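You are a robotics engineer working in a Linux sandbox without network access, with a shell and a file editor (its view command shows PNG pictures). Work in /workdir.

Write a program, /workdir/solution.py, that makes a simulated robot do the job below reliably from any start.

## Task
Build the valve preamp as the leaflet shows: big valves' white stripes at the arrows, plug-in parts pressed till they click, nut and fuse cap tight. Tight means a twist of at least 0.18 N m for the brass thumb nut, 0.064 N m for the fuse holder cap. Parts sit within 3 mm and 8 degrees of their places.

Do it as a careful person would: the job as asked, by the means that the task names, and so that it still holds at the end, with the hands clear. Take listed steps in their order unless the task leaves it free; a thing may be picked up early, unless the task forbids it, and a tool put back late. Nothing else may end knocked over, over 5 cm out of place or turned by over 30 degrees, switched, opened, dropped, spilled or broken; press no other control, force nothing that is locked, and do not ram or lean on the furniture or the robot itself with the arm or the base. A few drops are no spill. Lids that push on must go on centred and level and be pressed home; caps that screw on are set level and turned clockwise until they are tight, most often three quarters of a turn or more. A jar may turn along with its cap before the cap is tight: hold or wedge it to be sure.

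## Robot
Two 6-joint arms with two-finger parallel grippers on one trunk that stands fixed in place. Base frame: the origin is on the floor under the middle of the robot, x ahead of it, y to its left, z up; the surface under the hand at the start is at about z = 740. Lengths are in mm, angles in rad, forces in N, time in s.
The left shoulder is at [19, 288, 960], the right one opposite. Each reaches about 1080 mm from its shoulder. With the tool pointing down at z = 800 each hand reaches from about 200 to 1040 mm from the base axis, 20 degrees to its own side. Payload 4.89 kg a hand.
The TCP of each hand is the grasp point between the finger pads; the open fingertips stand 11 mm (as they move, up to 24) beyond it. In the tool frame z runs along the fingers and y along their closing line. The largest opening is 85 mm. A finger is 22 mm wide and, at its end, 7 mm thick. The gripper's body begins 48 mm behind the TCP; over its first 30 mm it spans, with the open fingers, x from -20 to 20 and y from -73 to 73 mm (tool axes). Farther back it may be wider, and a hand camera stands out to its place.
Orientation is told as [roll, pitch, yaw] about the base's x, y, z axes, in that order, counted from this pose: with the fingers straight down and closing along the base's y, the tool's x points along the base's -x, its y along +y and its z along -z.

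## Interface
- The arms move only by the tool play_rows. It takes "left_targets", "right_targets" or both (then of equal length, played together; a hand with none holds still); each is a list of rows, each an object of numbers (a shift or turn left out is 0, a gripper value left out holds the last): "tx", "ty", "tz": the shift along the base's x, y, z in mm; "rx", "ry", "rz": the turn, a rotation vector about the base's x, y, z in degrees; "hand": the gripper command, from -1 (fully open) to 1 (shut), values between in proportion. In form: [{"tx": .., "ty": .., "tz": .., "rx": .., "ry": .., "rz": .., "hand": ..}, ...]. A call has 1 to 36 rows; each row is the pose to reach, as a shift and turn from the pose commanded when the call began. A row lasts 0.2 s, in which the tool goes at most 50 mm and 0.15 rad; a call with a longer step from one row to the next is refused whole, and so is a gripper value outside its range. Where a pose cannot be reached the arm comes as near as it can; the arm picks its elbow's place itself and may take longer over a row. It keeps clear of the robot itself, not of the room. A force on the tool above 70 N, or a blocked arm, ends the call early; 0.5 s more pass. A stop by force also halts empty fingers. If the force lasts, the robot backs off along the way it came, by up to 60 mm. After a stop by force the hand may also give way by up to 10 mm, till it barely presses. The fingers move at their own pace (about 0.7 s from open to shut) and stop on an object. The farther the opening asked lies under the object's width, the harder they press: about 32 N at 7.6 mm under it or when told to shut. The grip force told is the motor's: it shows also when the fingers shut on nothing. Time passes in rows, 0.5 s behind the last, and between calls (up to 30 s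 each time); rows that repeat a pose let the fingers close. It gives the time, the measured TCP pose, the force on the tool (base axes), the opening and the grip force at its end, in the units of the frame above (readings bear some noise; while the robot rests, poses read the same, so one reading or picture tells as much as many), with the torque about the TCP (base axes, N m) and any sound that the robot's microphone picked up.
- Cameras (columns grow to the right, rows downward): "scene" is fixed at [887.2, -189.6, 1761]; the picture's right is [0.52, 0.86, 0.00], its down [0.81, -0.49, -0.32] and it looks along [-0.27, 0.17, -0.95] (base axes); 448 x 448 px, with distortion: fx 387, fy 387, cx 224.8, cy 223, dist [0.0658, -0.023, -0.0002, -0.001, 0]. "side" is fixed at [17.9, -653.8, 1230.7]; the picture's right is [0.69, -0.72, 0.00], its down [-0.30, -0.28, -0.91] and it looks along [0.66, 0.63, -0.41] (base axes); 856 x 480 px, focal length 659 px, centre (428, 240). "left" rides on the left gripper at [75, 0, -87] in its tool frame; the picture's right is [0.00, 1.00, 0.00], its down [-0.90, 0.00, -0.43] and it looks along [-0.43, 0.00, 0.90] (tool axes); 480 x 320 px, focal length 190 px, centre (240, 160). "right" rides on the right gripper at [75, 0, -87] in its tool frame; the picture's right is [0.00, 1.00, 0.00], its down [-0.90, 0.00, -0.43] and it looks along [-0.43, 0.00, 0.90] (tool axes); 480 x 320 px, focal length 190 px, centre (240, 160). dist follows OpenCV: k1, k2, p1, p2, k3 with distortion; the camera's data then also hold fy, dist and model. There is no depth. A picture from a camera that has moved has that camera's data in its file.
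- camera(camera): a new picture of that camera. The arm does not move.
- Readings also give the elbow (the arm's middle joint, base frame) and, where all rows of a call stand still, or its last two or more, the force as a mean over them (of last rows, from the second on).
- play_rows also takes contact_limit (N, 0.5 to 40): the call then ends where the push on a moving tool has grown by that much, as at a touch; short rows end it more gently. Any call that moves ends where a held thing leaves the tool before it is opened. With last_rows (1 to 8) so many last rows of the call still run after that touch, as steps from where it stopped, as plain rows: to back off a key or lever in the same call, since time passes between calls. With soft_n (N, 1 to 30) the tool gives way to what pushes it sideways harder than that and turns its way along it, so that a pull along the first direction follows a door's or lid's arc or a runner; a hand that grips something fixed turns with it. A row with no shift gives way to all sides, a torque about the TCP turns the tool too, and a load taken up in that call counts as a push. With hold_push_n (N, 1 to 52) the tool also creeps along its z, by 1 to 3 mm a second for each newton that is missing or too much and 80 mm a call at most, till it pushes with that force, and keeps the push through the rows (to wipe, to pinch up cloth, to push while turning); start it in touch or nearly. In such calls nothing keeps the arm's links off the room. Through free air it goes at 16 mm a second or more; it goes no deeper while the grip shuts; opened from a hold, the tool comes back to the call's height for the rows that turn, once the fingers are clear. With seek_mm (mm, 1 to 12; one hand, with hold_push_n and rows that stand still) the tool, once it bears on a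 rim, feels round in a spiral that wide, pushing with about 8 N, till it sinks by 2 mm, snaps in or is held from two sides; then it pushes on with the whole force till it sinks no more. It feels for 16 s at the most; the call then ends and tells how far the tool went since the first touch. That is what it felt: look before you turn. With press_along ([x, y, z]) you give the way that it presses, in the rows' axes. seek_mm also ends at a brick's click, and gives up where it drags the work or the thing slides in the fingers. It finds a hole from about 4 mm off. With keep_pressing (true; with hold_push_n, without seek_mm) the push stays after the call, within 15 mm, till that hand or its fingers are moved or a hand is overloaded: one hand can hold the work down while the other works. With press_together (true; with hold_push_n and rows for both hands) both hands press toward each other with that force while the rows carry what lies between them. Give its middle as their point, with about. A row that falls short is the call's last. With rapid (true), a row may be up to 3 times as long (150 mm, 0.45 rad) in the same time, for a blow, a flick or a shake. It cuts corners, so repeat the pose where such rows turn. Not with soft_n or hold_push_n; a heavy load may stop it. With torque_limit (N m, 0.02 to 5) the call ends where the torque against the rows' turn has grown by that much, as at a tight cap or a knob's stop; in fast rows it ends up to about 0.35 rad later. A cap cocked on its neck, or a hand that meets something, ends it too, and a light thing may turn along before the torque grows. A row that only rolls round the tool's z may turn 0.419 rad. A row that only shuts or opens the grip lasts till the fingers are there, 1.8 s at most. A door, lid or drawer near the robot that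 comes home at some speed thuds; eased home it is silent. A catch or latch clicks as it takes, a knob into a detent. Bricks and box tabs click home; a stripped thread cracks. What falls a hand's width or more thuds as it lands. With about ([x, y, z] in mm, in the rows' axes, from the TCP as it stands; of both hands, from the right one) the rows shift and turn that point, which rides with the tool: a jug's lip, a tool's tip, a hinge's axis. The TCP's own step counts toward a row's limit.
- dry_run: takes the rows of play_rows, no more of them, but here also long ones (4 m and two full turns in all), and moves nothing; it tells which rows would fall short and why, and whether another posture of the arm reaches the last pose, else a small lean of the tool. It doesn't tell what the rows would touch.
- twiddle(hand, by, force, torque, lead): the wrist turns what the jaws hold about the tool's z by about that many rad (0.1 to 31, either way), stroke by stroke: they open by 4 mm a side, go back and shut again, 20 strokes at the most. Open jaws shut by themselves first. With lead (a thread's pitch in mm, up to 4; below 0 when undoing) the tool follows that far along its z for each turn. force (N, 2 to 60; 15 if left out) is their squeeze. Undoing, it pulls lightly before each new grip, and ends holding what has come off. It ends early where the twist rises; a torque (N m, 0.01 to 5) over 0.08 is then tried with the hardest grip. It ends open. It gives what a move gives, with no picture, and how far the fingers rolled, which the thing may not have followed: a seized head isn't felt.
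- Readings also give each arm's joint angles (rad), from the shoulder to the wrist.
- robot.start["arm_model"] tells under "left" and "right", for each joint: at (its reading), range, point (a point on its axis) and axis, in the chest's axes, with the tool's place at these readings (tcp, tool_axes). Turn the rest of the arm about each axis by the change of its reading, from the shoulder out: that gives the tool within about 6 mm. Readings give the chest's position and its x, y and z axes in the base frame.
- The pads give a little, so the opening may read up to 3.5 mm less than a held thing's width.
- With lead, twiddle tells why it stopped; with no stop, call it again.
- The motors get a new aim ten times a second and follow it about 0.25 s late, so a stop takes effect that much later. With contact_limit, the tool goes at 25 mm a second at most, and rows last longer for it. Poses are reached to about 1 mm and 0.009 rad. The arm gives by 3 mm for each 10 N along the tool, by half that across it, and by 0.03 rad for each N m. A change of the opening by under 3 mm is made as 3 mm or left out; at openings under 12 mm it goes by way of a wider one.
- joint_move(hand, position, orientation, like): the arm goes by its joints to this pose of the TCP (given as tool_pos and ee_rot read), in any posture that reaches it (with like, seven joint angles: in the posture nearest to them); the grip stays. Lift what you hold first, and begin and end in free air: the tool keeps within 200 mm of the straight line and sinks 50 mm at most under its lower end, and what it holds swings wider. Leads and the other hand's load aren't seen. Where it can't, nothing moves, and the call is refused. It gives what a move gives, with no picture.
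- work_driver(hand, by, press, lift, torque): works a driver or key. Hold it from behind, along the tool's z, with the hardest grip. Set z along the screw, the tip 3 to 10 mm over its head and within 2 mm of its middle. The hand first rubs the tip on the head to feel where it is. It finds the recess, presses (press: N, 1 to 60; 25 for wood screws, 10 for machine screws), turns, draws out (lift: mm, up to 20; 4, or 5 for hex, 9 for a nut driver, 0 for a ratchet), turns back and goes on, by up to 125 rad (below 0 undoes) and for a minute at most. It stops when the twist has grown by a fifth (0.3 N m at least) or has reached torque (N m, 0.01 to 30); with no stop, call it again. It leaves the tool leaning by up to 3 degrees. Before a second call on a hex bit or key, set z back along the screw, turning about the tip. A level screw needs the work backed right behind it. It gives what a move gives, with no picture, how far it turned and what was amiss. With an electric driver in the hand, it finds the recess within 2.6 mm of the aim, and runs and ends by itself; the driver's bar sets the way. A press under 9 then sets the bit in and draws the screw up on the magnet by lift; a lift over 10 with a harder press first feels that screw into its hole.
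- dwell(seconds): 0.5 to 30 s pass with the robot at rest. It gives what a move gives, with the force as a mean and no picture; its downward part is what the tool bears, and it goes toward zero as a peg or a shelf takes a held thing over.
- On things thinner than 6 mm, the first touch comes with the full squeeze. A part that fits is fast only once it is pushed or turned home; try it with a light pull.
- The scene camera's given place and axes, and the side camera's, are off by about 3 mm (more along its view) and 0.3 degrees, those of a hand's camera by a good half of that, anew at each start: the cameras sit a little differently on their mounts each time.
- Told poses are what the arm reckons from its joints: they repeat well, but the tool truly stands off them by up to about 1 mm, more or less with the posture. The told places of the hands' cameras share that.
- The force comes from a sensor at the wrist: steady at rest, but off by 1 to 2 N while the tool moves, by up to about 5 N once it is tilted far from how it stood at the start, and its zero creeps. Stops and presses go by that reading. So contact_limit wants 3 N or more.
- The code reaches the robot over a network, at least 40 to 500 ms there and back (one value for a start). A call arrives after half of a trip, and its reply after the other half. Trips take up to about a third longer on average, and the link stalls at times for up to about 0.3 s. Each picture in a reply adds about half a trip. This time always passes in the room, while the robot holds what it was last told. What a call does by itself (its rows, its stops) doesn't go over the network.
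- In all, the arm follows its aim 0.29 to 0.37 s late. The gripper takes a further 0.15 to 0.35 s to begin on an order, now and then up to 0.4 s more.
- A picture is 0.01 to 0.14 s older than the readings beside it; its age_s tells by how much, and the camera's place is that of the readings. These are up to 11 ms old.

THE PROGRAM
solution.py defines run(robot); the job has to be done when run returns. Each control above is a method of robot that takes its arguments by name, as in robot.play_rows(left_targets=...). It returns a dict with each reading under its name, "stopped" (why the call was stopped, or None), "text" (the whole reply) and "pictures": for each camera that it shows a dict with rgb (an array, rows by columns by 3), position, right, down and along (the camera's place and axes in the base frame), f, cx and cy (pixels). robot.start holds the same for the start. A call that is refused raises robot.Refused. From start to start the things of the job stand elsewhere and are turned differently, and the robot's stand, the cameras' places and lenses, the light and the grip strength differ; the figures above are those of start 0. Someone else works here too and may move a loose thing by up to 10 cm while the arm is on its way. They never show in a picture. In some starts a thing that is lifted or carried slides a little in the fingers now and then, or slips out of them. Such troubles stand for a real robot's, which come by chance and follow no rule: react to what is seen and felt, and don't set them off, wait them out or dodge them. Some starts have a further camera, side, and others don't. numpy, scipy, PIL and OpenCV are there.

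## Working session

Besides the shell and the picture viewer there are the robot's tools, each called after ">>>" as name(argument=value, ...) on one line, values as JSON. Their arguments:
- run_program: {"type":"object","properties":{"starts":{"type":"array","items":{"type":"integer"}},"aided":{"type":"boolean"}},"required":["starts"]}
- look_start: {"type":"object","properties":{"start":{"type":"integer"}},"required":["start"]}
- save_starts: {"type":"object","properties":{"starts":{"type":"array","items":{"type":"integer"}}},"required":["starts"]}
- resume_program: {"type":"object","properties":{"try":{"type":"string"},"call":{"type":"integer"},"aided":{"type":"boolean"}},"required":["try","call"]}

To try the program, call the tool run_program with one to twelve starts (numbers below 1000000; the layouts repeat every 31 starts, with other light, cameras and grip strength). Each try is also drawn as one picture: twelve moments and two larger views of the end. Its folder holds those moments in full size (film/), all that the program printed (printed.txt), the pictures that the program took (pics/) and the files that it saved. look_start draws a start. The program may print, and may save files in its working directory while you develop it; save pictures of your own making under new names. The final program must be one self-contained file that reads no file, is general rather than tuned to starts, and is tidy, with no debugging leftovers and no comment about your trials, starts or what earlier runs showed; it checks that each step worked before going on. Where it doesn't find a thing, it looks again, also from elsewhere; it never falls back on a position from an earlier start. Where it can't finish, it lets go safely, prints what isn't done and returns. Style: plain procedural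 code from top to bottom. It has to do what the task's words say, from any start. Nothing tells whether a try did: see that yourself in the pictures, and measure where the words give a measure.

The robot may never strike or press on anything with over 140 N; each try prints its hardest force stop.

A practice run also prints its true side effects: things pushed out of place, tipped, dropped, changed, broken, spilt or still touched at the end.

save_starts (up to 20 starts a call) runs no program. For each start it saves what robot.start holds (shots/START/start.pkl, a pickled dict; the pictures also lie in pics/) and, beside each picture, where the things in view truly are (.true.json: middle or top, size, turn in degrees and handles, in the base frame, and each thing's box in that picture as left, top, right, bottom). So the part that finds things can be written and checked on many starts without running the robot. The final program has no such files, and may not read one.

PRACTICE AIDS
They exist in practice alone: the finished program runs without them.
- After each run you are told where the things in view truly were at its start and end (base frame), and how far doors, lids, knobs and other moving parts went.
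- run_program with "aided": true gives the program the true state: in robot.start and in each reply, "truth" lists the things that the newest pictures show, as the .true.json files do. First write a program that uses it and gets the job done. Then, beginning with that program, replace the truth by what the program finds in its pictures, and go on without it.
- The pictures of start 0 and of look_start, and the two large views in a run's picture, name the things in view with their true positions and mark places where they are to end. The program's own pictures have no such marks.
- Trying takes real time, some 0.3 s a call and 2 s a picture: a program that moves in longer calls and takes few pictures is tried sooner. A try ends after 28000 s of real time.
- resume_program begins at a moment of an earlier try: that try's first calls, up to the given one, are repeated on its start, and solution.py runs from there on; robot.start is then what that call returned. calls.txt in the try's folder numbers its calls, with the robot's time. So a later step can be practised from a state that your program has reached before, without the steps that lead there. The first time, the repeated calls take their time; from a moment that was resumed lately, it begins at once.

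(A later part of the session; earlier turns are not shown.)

>>> run_program(starts=[93,96,98,100,101,111,112,116,104,107,109,117], aided=true)

```text
start 93: the program ran to its end; ended at 1498 s after 877 calls; force stops 0; side effects: none; picture: runs/014_start93/film.png
truly, at the start (base frame, mm): preamp chassis middle [664.0, -10.0, 800.0], turned -89.0 degrees; rubber transformer pad middle [736.0, 211.0, 763.0], turned -89.0 degrees; ring transformer middle [533.0, 215.0, 764.0], turned 138.0 degrees; steel clamp disc middle [734.0, 311.0, 764.0], turned -89.0 degrees; cartridge fuse middle [523.0, 78.0, 765.0], turned -89.0 degrees; brass thumb nut middle [626.0, 276.0, 755.0], turned -175.0 degrees; rectifier valve middle [758.0, -327.0, 768.0], turned 98.0 degrees; output valve middle [665.0, -201.0, 764.0], turned 70.0 degrees; output valve middle [671.0, -373.0, 764.0], turned -178.0 degrees; small input valve middle [596.0, -230.0, 759.0], turned 140.0 degrees; valve shield middle [483.0, -103.0, 780.0], turned -92.0 degrees; small input valve middle [615.0, -264.0, 777.0], turned -12.0 degrees; valve shield middle [494.0, -335.0, 780.0], turned 23.0 degrees; filter capacitor middle [463.0, 254.0, 771.0], turned 168.0 degrees; filter capacitor middle [526.0, 364.0, 771.0], turned 98.0 degrees; fuse holder cap middle [545.0, -31.0, 761.0], turned -64.0 degrees
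truly, at the end (base frame, mm): preamp chassis middle [662.0, -12.0, 800.0], turned -89.0 degrees; rubber transformer pad middle [704.0, 88.0, 799.0], turned -120.0 degrees; ring transformer middle [703.0, 88.0, 816.0], turned 109.0 degrees; steel clamp disc middle [704.0, 88.0, 834.0], turned -131.0 degrees; cartridge fuse middle [620.0, 107.0, 813.0], turned -118.0 degrees; brass thumb nut middle [703.0, 89.0, 843.0], turned 123.0 degrees; rectifier valve middle [707.0, 9.0, 850.0], turned -89.0 degrees; output valve middle [710.0, -119.0, 843.0], turned -89.0 degrees; output valve middle [708.0, -56.0, 843.0], turned -88.0 degrees; small input valve middle [629.0, -90.0, 827.0], turned 106.0 degrees; valve shield middle [628.0, -41.0, 828.0], turned -45.0 degrees; small input valve middle [628.0, -41.0, 827.0], turned 60.0 degrees; valve shield middle [629.0, -90.0, 828.0], turned 97.0 degrees; filter capacitor middle [627.0, 8.0, 819.0], turned 88.0 degrees; filter capacitor middle [626.0, 55.0, 819.0], turned 39.0 degrees; fuse holder cap middle [620.0, 107.0, 821.0], turned -73.0 degrees
the fuse has moved
the shield has moved
the preamp is built

start 96: the program ran to its end; ended at 1323 s after 872 calls; force stops 0; side effects: none; picture: runs/014_start96/film.png
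truly, at the start (base frame, mm): preamp chassis middle [515.0, 40.0, 800.0], turned -90.0 degrees; rubber transformer pad middle [590.0, 260.0, 763.0], turned -90.0 degrees; ring transformer middle [310.0, 290.0, 763.0], turned -44.0 degrees; steel clamp disc middle [590.0, 360.0, 764.0], turned -90.0 degrees; brass thumb nut middle [481.0, 283.0, 755.0], turned -75.0 degrees; rectifier valve middle [505.0, -329.0, 768.0], turned 86.0 degrees; output valve middle [630.0, -186.0, 764.0], turned -153.0 degrees; output valve middle [653.0, -351.0, 785.0], turned 174.0 degrees; small input valve middle [518.0, -189.0, 777.0], turned 79.0 degrees; valve shield middle [683.0, -279.0, 755.0], turned 97.0 degrees; small input valve middle [456.0, -291.0, 777.0], turned -33.0 degrees; valve shield middle [411.0, -362.0, 780.0], turned -13.0 degrees; filter capacitor middle [366.0, 388.0, 771.0], turned -67.0 degrees; filter capacitor middle [369.0, 162.0, 771.0], turned -6.0 degrees; fuse holder cap middle [299.0, 61.0, 751.0], turned -95.0 degrees; large gain knob middle [639.0, 107.0, 758.0], turned -145.0 degrees
truly, at the end (base frame, mm): preamp chassis middle [514.0, 39.0, 800.0], turned -90.0 degrees; rubber transformer pad middle [557.0, 140.0, 799.0], turned -134.0 degrees; ring transformer middle [558.0, 139.0, 816.0], turned -163.0 degrees; steel clamp disc middle [557.0, 139.0, 834.0], turned -134.0 degrees; brass thumb nut middle [557.0, 139.0, 843.0], turned -153.0 degrees; rectifier valve middle [559.0, 59.0, 850.0], turned -91.0 degrees; output valve middle [560.0, -69.0, 843.0], turned -90.0 degrees; output valve middle [560.0, -6.0, 843.0], turned -93.0 degrees; small input valve middle [480.0, -38.0, 827.0], turned 124.0 degrees; valve shield middle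 [480.0, -38.0, 828.0], turned -61.0 degrees; small input valve middle [480.0, 11.0, 827.0], turned 42.0 degrees; valve shield middle [480.0, 11.0, 828.0], turned 77.0 degrees; filter capacitor middle [479.0, 107.0, 819.0], turned -67.0 degrees; filter capacitor middle [479.0, 60.0, 819.0], turned -96.0 degrees; fuse holder cap middle [474.0, 159.0, 821.0], turned -127.0 degrees; large gain knob middle [475.0, -85.0, 810.0], turned 97.0 degrees
the cap was not gripped
the cap was not gripped
the cap was not gripped
the preamp is built

start 98: the program ran to its end; ended at 1253 s after 825 calls; force stops 0; side effects: none; picture: runs/014_start98/film.png
truly, at the start (base frame, mm): preamp chassis middle [469.0, -59.0, 800.0], turned -91.0 degrees; rubber transformer pad middle [546.0, 160.0, 763.0], turned -91.0 degrees; ring transformer middle [363.0, 186.0, 764.0], turned 109.0 degrees; steel clamp disc middle [547.0, 260.0, 764.0], turned -91.0 degrees; cartridge fuse middle [330.0, 32.0, 765.0], turned -91.0 degrees; brass thumb nut middle [485.0, 239.0, 755.0], turned -46.0 degrees; rectifier valve middle [542.0, -387.0, 768.0], turned -94.0 degrees; output valve middle [537.0, -274.0, 795.0], turned -121.0 degrees; output valve middle [468.0, -420.0, 764.0], turned 165.0 degrees; small input valve middle [414.0, -245.0, 777.0], turned 161.0 degrees; valve shield middle [635.0, -429.0, 755.0], turned -87.0 degrees; small input valve middle [352.0, -375.0, 777.0], turned 110.0 degrees; valve shield middle [629.0, -282.0, 754.0], turned 89.0 degrees; filter capacitor middle [283.0, 131.0, 771.0], turned 149.0 degrees; filter capacitor middle [536.0, 351.0, 771.0], turned 61.0 degrees; fuse holder cap middle [274.0, -41.0, 761.0], turned 26.0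 degrees
truly, at the end (base frame, mm): preamp chassis middle [470.0, -58.0, 800.0], turned -90.0 degrees; rubber transformer pad middle [513.0, 41.0, 799.0], turned -137.0 degrees; ring transformer middle [513.0, 42.0, 816.0], turned 45.0 degrees; steel clamp disc middle [513.0, 41.0, 834.0], turned -138.0 degrees; cartridge fuse middle [431.0, 62.0, 813.0], turned -122.0 degrees; brass thumb nut middle [514.0, 41.0, 843.0], turned -125.0 degrees; rectifier valve middle [515.0, -39.0, 850.0], turned -91.0 degrees; output valve middle [514.0, -167.0, 843.0], turned -94.0 degrees; output valve middle [514.0, -104.0, 843.0], turned -90.0 degrees; small input valve middle [434.0, -135.0, 827.0], turned -151.0 degrees; valve shield middle [435.0, -86.0, 828.0], turned 61.0 degrees; small input valve middle [435.0, -86.0, 827.0], turned 109.0 degrees; valve shield middle [434.0, -135.0, 828.0], turned 178.0 degrees; filter capacitor middle [435.0, 10.0, 819.0], turned 91.0 degrees; filter capacitor middle [435.0, -37.0, 819.0], turned -28.0 degrees; fuse holder cap middle [431.0, 62.0, 821.0], turned 74.0 degrees
the nut was not gripped
the nut has moved
the output did not go home
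the preamp is built

start 100: the program ran to its end; ended at 1139 s after 728 calls; force stops 0; side effects: none; picture: runs/014_start100/film.png
truly, at the start (base frame, mm): preamp chassis middle [567.0, 35.0, 800.0], turned -91.0 degrees; rubber transformer pad middle [646.0, 253.0, 763.0], turned -91.0 degrees; ring transformer middle [373.0, 80.0, 764.0], turned 1.0 degrees; steel clamp disc middle [648.0, 353.0, 764.0], turned -91.0 degrees; cartridge fuse middle [429.0, 127.0, 765.0], turned -91.0 degrees; brass thumb nut middle [487.0, 313.0, 755.0], turned 85.0 degrees; rectifier valve middle [743.0, -286.0, 760.0], turned 141.0 degrees; output valve middle [633.0, -182.0, 795.0], turned -121.0 degrees; output valve middle [734.0, -365.0, 755.0], turned 35.0 degrees; small input valve middle [526.0, -198.0, 777.0], turned -69.0 degrees; valve shield middle [448.0, -153.0, 780.0], turned -55.0 degrees; small input valve middle [588.0, -255.0, 777.0], turned 168.0 degrees; valve shield middle [403.0, -78.0, 780.0], turned -40.0 degrees; filter capacitor middle [436.0, 396.0, 771.0], turned -109.0 degrees; filter capacitor middle [425.0, 328.0, 771.0], turned 92.0 degrees; fuse holder cap middle [339.0, 23.0, 751.0], turned -91.0 degrees
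truly, at the end (base frame, mm): preamp chassis middle [567.0, 35.0, 800.0], turned -91.0 degrees; rubber transformer pad middle [612.0, 134.0, 799.0], turned -125.0 degrees; ring transformer middle [612.0, 134.0, 816.0], turned -30.0 degrees; steel clamp disc middle [612.0, 134.0, 834.0], turned -136.0 degrees; cartridge fuse middle [530.0, 156.0, 813.0], turned -122.0 degrees; brass thumb nut middle [612.0, 134.0, 843.0], turned 17.0 degrees; rectifier valve middle [612.0, 54.0, 850.0], turned -94.0 degrees; output valve middle [610.0, -74.0, 843.0], turned -94.0 degrees; output valve middle [611.0, -11.0, 843.0], turned -92.0 degrees; small input valve middle [530.0, -41.0, 827.0], turned -25.0 degrees; valve shield middle [530.0, -41.0, 828.0], turned 2.0 degrees; small input valve middle [531.0, 8.0, 827.0], turned -119.0 degrees; valve shield middle [531.0, 8.0, 828.0], turned 28.0 degrees; filter capacitor middle [532.0, 57.0, 819.0], turned 145.0 degrees; filter capacitor middle [533.0, 104.0, 819.0], turned 31.0 degrees; fuse holder cap middle [529.0, 156.0, 821.0], turned 29.0 degrees
the preamp is built

start 101: the program ran to its end; ended at 1298 s after 791 calls; force stops 0; side effects: none; picture: runs/014_start101/film.png
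truly, at the start (base frame, mm): preamp chassis middle [470.0, -57.0, 800.0], turned -91.0 degrees; rubber transformer pad middle [549.0, 161.0, 763.0], turned -91.0 degrees; ring transformer middle [468.0, 347.0, 764.0], turned -143.0 degrees; steel clamp disc middle [551.0, 261.0, 764.0], turned -91.0 degrees; cartridge fuse middle [331.0, 35.0, 765.0], turned -91.0 degrees; brass thumb nut middle [363.0, 313.0, 755.0], turned 86.0 degrees; rectifier valve middle [589.0, -335.0, 769.0], turned 5.0 degrees; output valve middle [474.0, -256.0, 764.0], turned -144.0 degrees; output valve middle [491.0, -407.0, 764.0], turned -16.0 degrees; small input valve middle [433.0, -305.0, 777.0], turned 77.0 degrees; valve shield middle [306.0, -343.0, 780.0], turned -109.0 degrees; small input valve middle [401.0, -385.0, 777.0], turned 139.0 degrees; valve shield middle [591.0, -412.0, 780.0], turned 22.0 degrees; filter capacitor middle [236.0, 101.0, 752.0], turned 90.0 degrees; filter capacitor middle [352.0, 186.0, 771.0], turned 92.0 degrees; fuse holder cap middle [250.0, -74.0, 751.0], turned -80.0 degrees
truly, at the end (base frame, mm): preamp chassis middle [468.0, -56.0, 800.0], turned -90.0 degrees; rubber transformer pad middle [511.0, 43.0, 799.0], turned -136.0 degrees; ring transformer middle [511.0, 43.0, 816.0], turned 157.0 degrees; steel clamp disc middle [512.0, 44.0, 834.0], turned -150.0 degrees; cartridge fuse middle [428.0, 64.0, 813.0], turned -136.0 degrees; brass thumb nut middle [511.0, 44.0, 843.0], turned 44.0 degrees; rectifier valve middle [513.0, -37.0, 850.0], turned -93.0 degrees; output valve middle [512.0, -165.0, 843.0], turned -99.0 degrees; output valve middle [513.0, -102.0, 843.0], turned -91.0 degrees; small input valve middle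 [432.0, -133.0, 827.0], turned 122.0 degrees; valve shield middle [433.0, -84.0, 828.0], turned -120.0 degrees; small input valve middle [433.0, -84.0, 827.0], turned -146.0 degrees; valve shield middle [432.0, -133.0, 828.0], turned 94.0 degrees; filter capacitor middle [433.0, -35.0, 819.0], turned 116.0 degrees; filter capacitor middle [433.0, 12.0, 819.0], turned 32.0 degrees; fuse holder cap middle [429.0, 64.0, 821.0], turned -179.0 degrees
the rectifier has moved
the preamp is built

start 111: the program ran to its end; ended at 1615 s after 880 calls; force stops 0; side effects: none; picture: runs/014_start111/film.png
truly, at the start (base frame, mm): preamp chassis middle [616.0, 59.0, 800.0], turned -90.0 degrees; rubber transformer pad middle [693.0, 278.0, 763.0], turned -90.0 degrees; ring transformer middle [407.0, 109.0, 762.0], turned 108.0 degrees; steel clamp disc middle [693.0, 378.0, 764.0], turned -90.0 degrees; cartridge fuse middle [477.0, 150.0, 765.0], turned -90.0 degrees; brass thumb nut middle [525.0, 444.0, 755.0], turned -168.0 degrees; rectifier valve middle [703.0, -198.0, 769.0], turned 92.0 degrees; output valve middle [675.0, -117.0, 764.0], turned -72.0 degrees; output valve middle [619.0, -307.0, 764.0], turned 11.0 degrees; small input valve middle [532.0, -150.0, 777.0], turned 9.0 degrees; valve shield middle [474.0, 21.0, 780.0], turned 167.0 degrees; small input valve middle [559.0, -208.0, 777.0], turned -167.0 degrees; valve shield middle [491.0, -301.0, 780.0], turned -88.0 degrees; filter capacitor middle [612.0, 315.0, 771.0], turned 59.0 degrees; filter capacitor middle [769.0, 233.0, 752.0], turned -91.0 degrees; fuse holder cap middle [476.0, 103.0, 761.0], turned 96.0 degrees
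truly, at the end (base frame, mm): preamp chassis middle [617.0, 58.0, 800.0], turned -90.0 degrees; rubber transformer pad middle [660.0, 158.0, 799.0], turned -121.0 degrees; ring transformer middle [661.0, 158.0, 816.0], turned 78.0 degrees; steel clamp disc middle [660.0, 159.0, 834.0], turned -135.0 degrees; cartridge fuse middle [577.0, 178.0, 813.0], turned -121.0 degrees; brass thumb nut middle [660.0, 158.0, 843.0], turned 111.0 degrees; rectifier valve middle [662.0, 78.0, 850.0], turned -91.0 degrees; output valve middle [661.0, -50.0, 843.0], turned -89.0 degrees; output valve middle [661.0, 13.0, 843.0], turned -90.0 degrees; small input valve middle [581.0, -19.0, 827.0], turned 121.0 degrees; valve shield middle [581.0, 30.0, 828.0], turned 136.0 degrees; small input valve middle [581.0, 30.0, 827.0], turned -107.0 degrees; valve shield middle [581.0, -19.0, 828.0], turned 2.0 degrees; filter capacitor middle [582.0, 126.0, 819.0], turned 14.0 degrees; filter capacitor middle [582.0, 79.0, 819.0], turned 150.0 degrees; fuse holder cap middle [577.0, 178.0, 821.0], turned 56.0 degrees
the small did not go home
the small did not go home
the small did not go home
the preamp is built

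start 112: the program ran to its end; ended at 1534 s after 788 calls; force stops 0; side effects: none; picture: runs/014_start112/film.png
truly, at the start (base frame, mm): preamp chassis middle [616.0, 6.0, 800.0], turned 91.0 degrees; rubber transformer pad middle [640.0, 210.0, 763.0], turned -90.0 degrees; ring transformer middle [411.0, 373.0, 764.0], turned 117.0 degrees; steel clamp disc middle [640.0, 310.0, 764.0], turned -90.0 degrees; cartridge fuse middle [425.0, 80.0, 765.0], turned -90.0 degrees; brass thumb nut middle [502.0, 323.0, 755.0], turned -26.0 degrees; rectifier valve middle [635.0, -300.0, 802.0], turned -50.0 degrees; output valve middle [547.0, -167.0, 764.0], turned 103.0 degrees; output valve middle [575.0, -382.0, 764.0], turned -166.0 degrees; small input valve middle [465.0, -219.0, 777.0], turned 104.0 degrees; valve shield middle [396.0, -217.0, 780.0], turned -25.0 degrees; small input valve middle [485.0, -356.0, 759.0], turned -26.0 degrees; valve shield middle [430.0, -255.0, 764.0], turned -21.0 degrees; filter capacitor middle [451.0, 170.0, 771.0], turned 79.0 degrees; filter capacitor middle [371.0, 52.0, 771.0], turned 18.0 degrees; fuse holder cap middle [400.0, -28.0, 761.0], turned 136.0 degrees
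truly, at the end (base frame, mm): preamp chassis middle [617.0, 7.0, 800.0], turned 91.0 degrees; rubber transformer pad middle [575.0, -94.0, 799.0], turned -165.0 degrees; ring transformer middle [576.0, -94.0, 816.0], turned 44.0 degrees; steel clamp disc middle [575.0, -94.0, 834.0], turned -149.0 degrees; cartridge fuse middle [658.0, -113.0, 813.0], turned -135.0 degrees; brass thumb nut middle [575.0, -94.0, 843.0], turned -129.0 degrees; rectifier valve middle [572.0, -14.0, 850.0], turned 91.0 degrees; output valve middle [571.0, 114.0, 843.0], turned 91.0 degrees; output valve middle [571.0, 51.0, 843.0], turned 91.0 degrees; small input valve middle [652.0, 35.0, 827.0], turned 120.0 degrees; valve shield middle [652.0, 35.0, 828.0], turned 58.0 degrees; small input valve middle [651.0, 84.0, 827.0], turned -179.0 degrees; valve shield middle [651.0, 84.0, 828.0], turned -134.0 degrees; filter capacitor middle [653.0, -61.0, 819.0], turned 36.0 degrees; filter capacitor middle [652.0, -14.0, 819.0], turned -57.0 degrees; fuse holder cap middle [658.0, -113.0, 821.0], turned 124.0 degrees
the preamp is built

start 116: the program ran to its end; ended at 1343 s after 712 calls; force stops 0; side effects: none; picture: runs/014_start116/film.png
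truly, at the start (base frame, mm): preamp chassis middle [521.0, 96.0, 800.0], turned -91.0 degrees; rubber transformer pad middle [601.0, 314.0, 763.0], turned -91.0 degrees; ring transformer middle [519.0, 339.0, 764.0], turned 33.0 degrees; steel clamp disc middle [604.0, 414.0, 764.0], turned -91.0 degrees; cartridge fuse middle [383.0, 190.0, 765.0], turned -91.0 degrees; brass thumb nut middle [462.0, 501.0, 755.0], turned -78.0 degrees; rectifier valve middle [583.0, -195.0, 802.0], turned -51.0 degrees; output valve middle [650.0, -120.0, 785.0], turned 108.0 degrees; output valve middle [617.0, -311.0, 764.0], turned -58.0 degrees; small input valve middle [473.0, -105.0, 777.0], turned 113.0 degrees; valve shield middle [400.0, -90.0, 780.0], turned -4.0 degrees; small input valve middle [456.0, -173.0, 777.0], turned -82.0 degrees; valve shield middle [367.0, -205.0, 780.0], turned 51.0 degrees; filter capacitor middle [437.0, 391.0, 771.0], turned -112.0 degrees; filter capacitor middle [390.0, 425.0, 771.0], turned -69.0 degrees; fuse holder cap middle [334.0, 102.0, 761.0], turned -162.0 degrees
truly, at the end (base frame, mm): preamp chassis middle [520.0, 96.0, 800.0], turned -91.0 degrees; rubber transformer pad middle [565.0, 194.0, 799.0], turned -138.0 degrees; ring transformer middle [565.0, 195.0, 816.0], turned -13.0 degrees; steel clamp disc middle [565.0, 194.0, 834.0], turned -136.0 degrees; cartridge fuse middle [483.0, 216.0, 813.0], turned -123.0 degrees; brass thumb nut middle [565.0, 195.0, 843.0], turned 164.0 degrees; rectifier valve middle [565.0, 115.0, 850.0], turned -91.0 degrees; output valve middle [562.0, -13.0, 843.0], turned -92.0 degrees; output valve middle [564.0, 50.0, 843.0], turned -90.0 degrees; small input valve middle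 [483.0, 20.0, 827.0], turned 161.0 degrees; valve shield middle [483.0, 20.0, 828.0], turned 55.0 degrees; small input valve middle [484.0, 69.0, 827.0], turned -26.0 degrees; valve shield middle [484.0, 69.0, 828.0], turned 124.0 degrees; filter capacitor middle [486.0, 165.0, 819.0], turned -166.0 degrees; filter capacitor middle [485.0, 118.0, 819.0], turned 177.0 degrees; fuse holder cap middle [483.0, 217.0, 821.0], turned 176.0 degrees
the preamp is built

start 104: the program ran to its end; ended at 1253 s after 775 calls; force stops 0; side effects: none; picture: runs/014_start104/film.png
truly, at the start (base frame, mm): preamp chassis middle [513.0, -46.0, 800.0], turned -92.0 degrees; rubber transformer pad middle [594.0, 172.0, 763.0], turned -92.0 degrees; ring transformer middle [495.0, 215.0, 764.0], turned 104.0 degrees; steel clamp disc middle [597.0, 272.0, 764.0], turned -92.0 degrees; cartridge fuse middle [376.0, 48.0, 765.0], turned -92.0 degrees; brass thumb nut middle [397.0, 269.0, 755.0], turned 37.0 degrees; rectifier valve middle [533.0, -318.0, 768.0], turned 139.0 degrees; output valve middle [646.0, -251.0, 785.0], turned 24.0 degrees; output valve middle [555.0, -481.0, 785.0], turned 16.0 degrees; small input valve middle [539.0, -241.0, 759.0], turned 113.0 degrees; valve shield middle [328.0, 53.0, 780.0], turned -11.0 degrees; small input valve middle [459.0, -360.0, 777.0], turned -169.0 degrees; valve shield middle [326.0, -185.0, 780.0], turned 118.0 degrees; filter capacitor middle [681.0, -20.0, 752.0], turned 90.0 degrees; filter capacitor middle [586.0, 344.0, 771.0], turned -38.0 degrees; fuse holder cap middle [324.0, 1.0, 761.0], turned -68.0 degrees
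truly, at the end (base frame, mm): preamp chassis middle [513.0, -43.0, 800.0], turned -91.0 degrees; rubber transformer pad middle [558.0, 56.0, 799.0], turned -125.0 degrees; ring transformer middle [558.0, 56.0, 816.0], turned 58.0 degrees; steel clamp disc middle [558.0, 55.0, 834.0], turned -138.0 degrees; brass thumb nut middle [558.0, 56.0, 843.0], turned -46.0 degrees; rectifier valve middle [558.0, -24.0, 850.0], turned -92.0 degrees; output valve middle [555.0, -152.0, 843.0], turned -93.0 degrees; output valve middle [557.0, -89.0, 843.0], turned -94.0 degrees; small input valve middle [476.0, -120.0, 827.0], turned -130.0 degrees; valve shield middle [477.0, -71.0, 828.0], turned -71.0 degrees; small input valve middle [477.0, -71.0, 827.0], turned -111.0 degrees; valve shield middle [476.0, -120.0, 828.0], turned -169.0 degrees; filter capacitor middle [478.0, -22.0, 819.0], turned 26.0 degrees; filter capacitor middle [479.0, 25.0, 819.0], turned -100.0 degrees; fuse holder cap middle [475.0, 77.0, 821.0], turned -162.0 degrees; large gain knob middle [470.0, -167.0, 810.0], turned -160.0 degrees
the preamp is built

start 107: the program ran to its end; ended at 749 s after 510 calls; force stops 0; side effects: none; picture: runs/014_start107/film.png
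truly, at the start (base frame, mm): preamp chassis middle [549.0, 95.0, 800.0], turned -91.0 degrees; rubber transformer pad middle [627.0, 315.0, 763.0], turned -91.0 degrees; ring transformer middle [493.0, 301.0, 764.0], turned 19.0 degrees; steel clamp disc middle [628.0, 415.0, 764.0], turned -91.0 degrees; cartridge fuse middle [410.0, 187.0, 765.0], turned -91.0 degrees; brass thumb nut middle [488.0, 461.0, 755.0], turned 85.0 degrees; rectifier valve middle [661.0, -172.0, 769.0], turned -158.0 degrees; output valve middle [584.0, -124.0, 764.0], turned 176.0 degrees; output valve middle [626.0, -331.0, 764.0], turned 34.0 degrees; small input valve middle [468.0, -109.0, 777.0], turned -21.0 degrees; valve shield middle [357.0, 45.0, 780.0], turned -120.0 degrees; small input valve middle [465.0, -227.0, 777.0], turned -150.0 degrees; valve shield middle [673.0, -37.0, 780.0], turned -75.0 degrees; filter capacitor middle [360.0, 140.0, 771.0], turned -65.0 degrees; filter capacitor middle [667.0, 179.0, 771.0], turned 128.0 degrees; fuse holder cap middle [428.0, 148.0, 761.0], turned -114.0 degrees
truly, at the end (base frame, mm): preamp chassis middle [550.0, 96.0, 800.0], turned -91.0 degrees; rubber transformer pad middle [594.0, 196.0, 799.0], turned -135.0 degrees; ring transformer middle [594.0, 196.0, 816.0], turned -42.0 degrees; steel clamp disc middle [593.0, 196.0, 834.0], turned -136.0 degrees; cartridge fuse middle [511.0, 217.0, 813.0], turned -137.0 degrees; brass thumb nut middle [594.0, 196.0, 843.0], turned -1.0 degrees; rectifier valve middle [650.0, -174.0, 768.0], turned -161.0 degrees; output valve middle [582.0, -122.0, 764.0], turned 174.0 degrees; output valve middle [432.0, 401.0, 764.0], turned 30.0 degrees; small input valve middle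 [468.0, -108.0, 777.0], turned -21.0 degrees; valve shield middle [357.0, 46.0, 780.0], turned -120.0 degrees; small input valve middle [465.0, -226.0, 777.0], turned -150.0 degrees; valve shield middle [673.0, -36.0, 780.0], turned -75.0 degrees; filter capacitor middle [360.0, 141.0, 771.0], turned -65.0 degrees; filter capacitor middle [668.0, 180.0, 771.0], turned 128.0 degrees; fuse holder cap middle [428.0, 148.0, 761.0], turned -114.0 degrees
the fuse may have moved
the fuse was not gripped
the fuse was not gripped
the fuse may have moved
the fuse has moved
the cap was not gripped
the cap was not gripped
the cap may have moved
the cap was not gripped
the cap may have moved
the cap was not gripped
the cap may have moved
the cap was not gripped
not done: cap at fuse, rectifier at rect, output at out1, output at out2, capacitor at filter1, capacitor at filter2, small at input1, small at input2, knob at gain, shield at input1, shield at input2

start 109: the program ran to its end; ended at 507 s after 344 calls; force stops 0; side effects: none; picture: runs/014_start109/film.png
truly, at the start (base frame, mm): preamp chassis middle [462.0, -56.0, 800.0], turned -89.0 degrees; rubber transformer pad middle [532.0, 166.0, 763.0], turned -89.0 degrees; ring transformer middle [565.0, 345.0, 764.0], turned 39.0 degrees; steel clamp disc middle [529.0, 266.0, 764.0], turned -89.0 degrees; cartridge fuse middle [320.0, 30.0, 765.0], turned -89.0 degrees; brass thumb nut middle [329.0, 278.0, 755.0], turned 29.0 degrees; rectifier valve middle [634.0, -339.0, 759.0], turned -171.0 degrees; output valve middle [626.0, -270.0, 759.0], turned 100.0 degrees; output valve middle [487.0, -481.0, 763.0], turned 176.0 degrees; small input valve middle [447.0, -272.0, 779.0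], turned -89.0 degrees; valve shield middle [371.0, -254.0, 780.0], turned 6.0 degrees; small input valve middle [366.0, -314.0, 777.0], turned 0.0 degrees; valve shield middle [331.0, -183.0, 780.0], turned 87.0 degrees; filter capacitor middle [279.0, 304.0, 771.0], turned -174.0 degrees; filter capacitor middle [584.0, 153.0, 771.0], turned -92.0 degrees; fuse holder cap middle [310.0, -78.0, 761.0], turned 44.0 degrees
truly, at the end (base frame, mm): preamp chassis middle [460.0, -55.0, 800.0], turned -88.0 degrees; rubber transformer pad middle [500.0, 46.0, 799.0], turned -132.0 degrees; ring transformer middle [499.0, 47.0, 816.0], turned -19.0 degrees; steel clamp disc middle [500.0, 47.0, 834.0], turned -146.0 degrees; cartridge fuse middle [320.0, 31.0, 765.0], turned -89.0 degrees; brass thumb nut middle [499.0, 47.0, 843.0], turned 30.0 degrees; rectifier valve middle [634.0, -339.0, 759.0], turned -171.0 degrees; output valve middle [627.0, -270.0, 759.0], turned 100.0 degrees; output valve middle [487.0, -481.0, 763.0], turned 176.0 degrees; small input valve middle [447.0, -271.0, 779.0], turned -89.0 degrees; valve shield middle [371.0, -254.0, 780.0], turned 6.0 degrees; small input valve middle [366.0, -313.0, 777.0], turned 0.0 degrees; valve shield middle [331.0, -183.0, 780.0], turned 87.0 degrees; filter capacitor middle [279.0, 304.0, 771.0], turned -174.0 degrees; filter capacitor middle [584.0, 153.0, 771.0], turned -92.0 degrees; fuse holder cap middle [310.0, -77.0, 761.0], turned 44.0 degrees
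the nut did not come tight
the nut did not come tight
the nut did not come tight
the nut did not come tight
the nut did not come tight
the nut did not come tight
the nut did not come tight
the nut did not come tight
not done: nut at bolt, fuse at fuse, cap at fuse, rectifier at rect, output at out1, output at out2, capacitor at filter1, capacitor at filter2, small at input1, small at input2, knob at gain, shield at input1, shield at input2

start 117: the program ran to its end; ended at 1212 s after 761 calls; force stops 0; side effects: none; picture: runs/014_start117/film.png
truly, at the start (base frame, mm): preamp chassis middle [567.0, -8.0, 800.0], turned -90.0 degrees; rubber transformer pad middle [641.0, 212.0, 763.0], turned -90.0 degrees; ring transformer middle [406.0, 148.0, 764.0], turned -4.0 degrees; steel clamp disc middle [641.0, 312.0, 764.0], turned -90.0 degrees; cartridge fuse middle [426.0, 81.0, 765.0], turned -90.0 degrees; brass thumb nut middle [510.0, 327.0, 755.0], turned 71.0 degrees; rectifier valve middle [805.0, -302.0, 760.0], turned 14.0 degrees; output valve middle [690.0, -247.0, 763.0], turned -68.0 degrees; output valve middle [705.0, -390.0, 785.0], turned -80.0 degrees; small input valve middle [530.0, -250.0, 777.0], turned 17.0 degrees; valve shield middle [407.0, -36.0, 780.0], turned 88.0 degrees; small input valve middle [589.0, -370.0, 777.0], turned -93.0 degrees; valve shield middle [378.0, -293.0, 780.0], turned -14.0 degrees; filter capacitor middle [725.0, 229.0, 752.0], turned 89.0 degrees; filter capacitor middle [722.0, 363.0, 752.0], turned 90.0 degrees; fuse holder cap middle [454.0, -14.0, 761.0], turned -70.0 degrees
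truly, at the end (base frame, mm): preamp chassis middle [567.0, -9.0, 800.0], turned -90.0 degrees; rubber transformer pad middle [611.0, 92.0, 799.0], turned -120.0 degrees; ring transformer middle [610.0, 92.0, 816.0], turned -30.0 degrees; steel clamp disc middle [610.0, 92.0, 834.0], turned -134.0 degrees; cartridge fuse middle [527.0, 111.0, 813.0], turned -120.0 degrees; brass thumb nut middle [610.0, 91.0, 843.0], turned -22.0 degrees; rectifier valve middle [612.0, 11.0, 850.0], turned -92.0 degrees; output valve middle [612.0, -117.0, 843.0], turned -90.0 degrees; output valve middle [612.0, -54.0, 843.0], turned -90.0 degrees; small input valve middle [532.0, -86.0, 827.0], turned 62.0 degrees; valve shield middle [532.0, -37.0, 828.0], turned 119.0 degrees; small input valve middle [532.0, -37.0, 827.0], turned -18.0 degrees; valve shield middle [532.0, -86.0, 828.0], turned 78.0 degrees; filter capacitor middle [532.0, 12.0, 819.0], turned 26.0 degrees; filter capacitor middle [532.0, 59.0, 819.0], turned -3.0 degrees; fuse holder cap middle [527.0, 111.0, 821.0], turned -13.0 degrees
the preamp is built
```

```bash
cd /workdir
python3 dev/rep.py 014 | cut -c1-190
```

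```text
100 L7 ['#### end t 1139.0'] stripe -3.9/-2 -0.5/0 -4.0/-3 minfound chassis 0.68 refit 0.39
101 L8 ['#### end t 1298.3'] stripe -3.2/-1 0.6/0 -10.4/-8 minfound chassis 0.62 refit 0.3
     rect:recti@313 install the rectifier has moved
104 L11 ['#### end t 1253.0'] stripe -2.1/0 -2.7/-2 -2.7/-1 minfound chassis 0.52 refit 0.34
     out1:outpu@388 regrip  righ
     filter2:capac@507 put_down est
107 L14 ['#### end t 749.0'] stripe  minfound chassis 0.84 refit 0.36
     @93 put_down est
     bolt:pad@94 short:look_from/park/move
     fuse:fuse@240 take the fuse may have moved
     fuse:fuse@255 close_on the fuse was not gripped
     fuse:fuse@283 take the fuse may have moved
     fuse:fuse@291 install the fuse has moved
     fuse:cap@415 close_on the cap was not gripped
     fuse:cap@441 take the cap may have moved
     fuse:cap@456 close_on the cap was not gripped
     fuse:cap@467 take the cap may have moved
     fuse:cap@482 close_on the cap was not gripped
     fuse:cap@493 take the cap may have moved
     fuse:cap@508 close_on the cap was not gripped
109 L16 ['#### end t 506.7'] stripe  minfound chassis 0.73 refit 0.4
     bolt:nut@266 install the nut did not come tight
111 L18 ['#### end t 1615.2'] stripe -1.8/0 1.9/0 -0.5/1 minfound chassis 0.59 refit 0.28
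     out2:outpu@438 put_down est
     filter2:capac@565 way round 0.
     input1:small@634 install the small did not go home
     input1:small@692 put_down est
112 L19 ['#### end t 1533.9'] stripe 1.1/0 0.1/0 0.3/0 minfound chassis 0.68 refit 0.36
     out2:outpu@411 put_down est
     input2:shiel@749 way round 0.
116 L23 ['#### end t 1343.3'] stripe 0.2/0 2.3/1 -1.1/0 minfound chassis 0.48 refit 0.38
     @92 put_down est
117 L24 ['#### end t 1212.0'] stripe -2.5/-2 -1.5/0 -1.0/0 minfound chassis 0.63 refit 0.38
93 L0 ['#### end t 1498.3'] stripe -0.6/0 -0.3/0 -2.9/0 minfound chassis 0.55 refit 0.3
     fuse:fuse@218 install the fuse has moved
     gain:knob@704 short:g/hand_over/move
     input1:shiel@729 install the shield has moved
96 L3 ['#### end t 1322.6'] stripe -0.4/-1 -1.7/-3 -1.4/0 minfound chassis 0.68 refit 0.37
     fuse:cap@300 close_on the cap was not gripped
     fuse:cap@354 put_down est
98 L5 ['#### end t 1252.7'] stripe -0.7/0 -0.3/0 -5.0/-3 minfound chassis 0.61 refit 0.34
     bolt:nut@159 close_on the nut was not gripped
     bolt:nut@167 install the nut has moved
     out2:outpu@484 install the output did not go home
```

```bash
cd /workdir; wc -l src/*.py; ls runs | tail -20
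```

```text
  261 src/10_base.py
  116 src/20_pictures.py
  121 src/30_bench.py
  120 src/40_parts.py
  274 src/50_finding.py
   96 src/60_room.py
  280 src/70_taking.py
  115 src/75_in_hand.py
  213 src/80_fitting.py
   67 src/90_job.py
 1663 total
011_start80
011_start81
011_start85
012_start62
012_start63
012_start64
012_start68
013_start62
014_start100
014_start101
014_start104
014_start107
014_start109
014_start111
014_start112
014_start116
014_start117
014_start93
014_start96
014_start98
```

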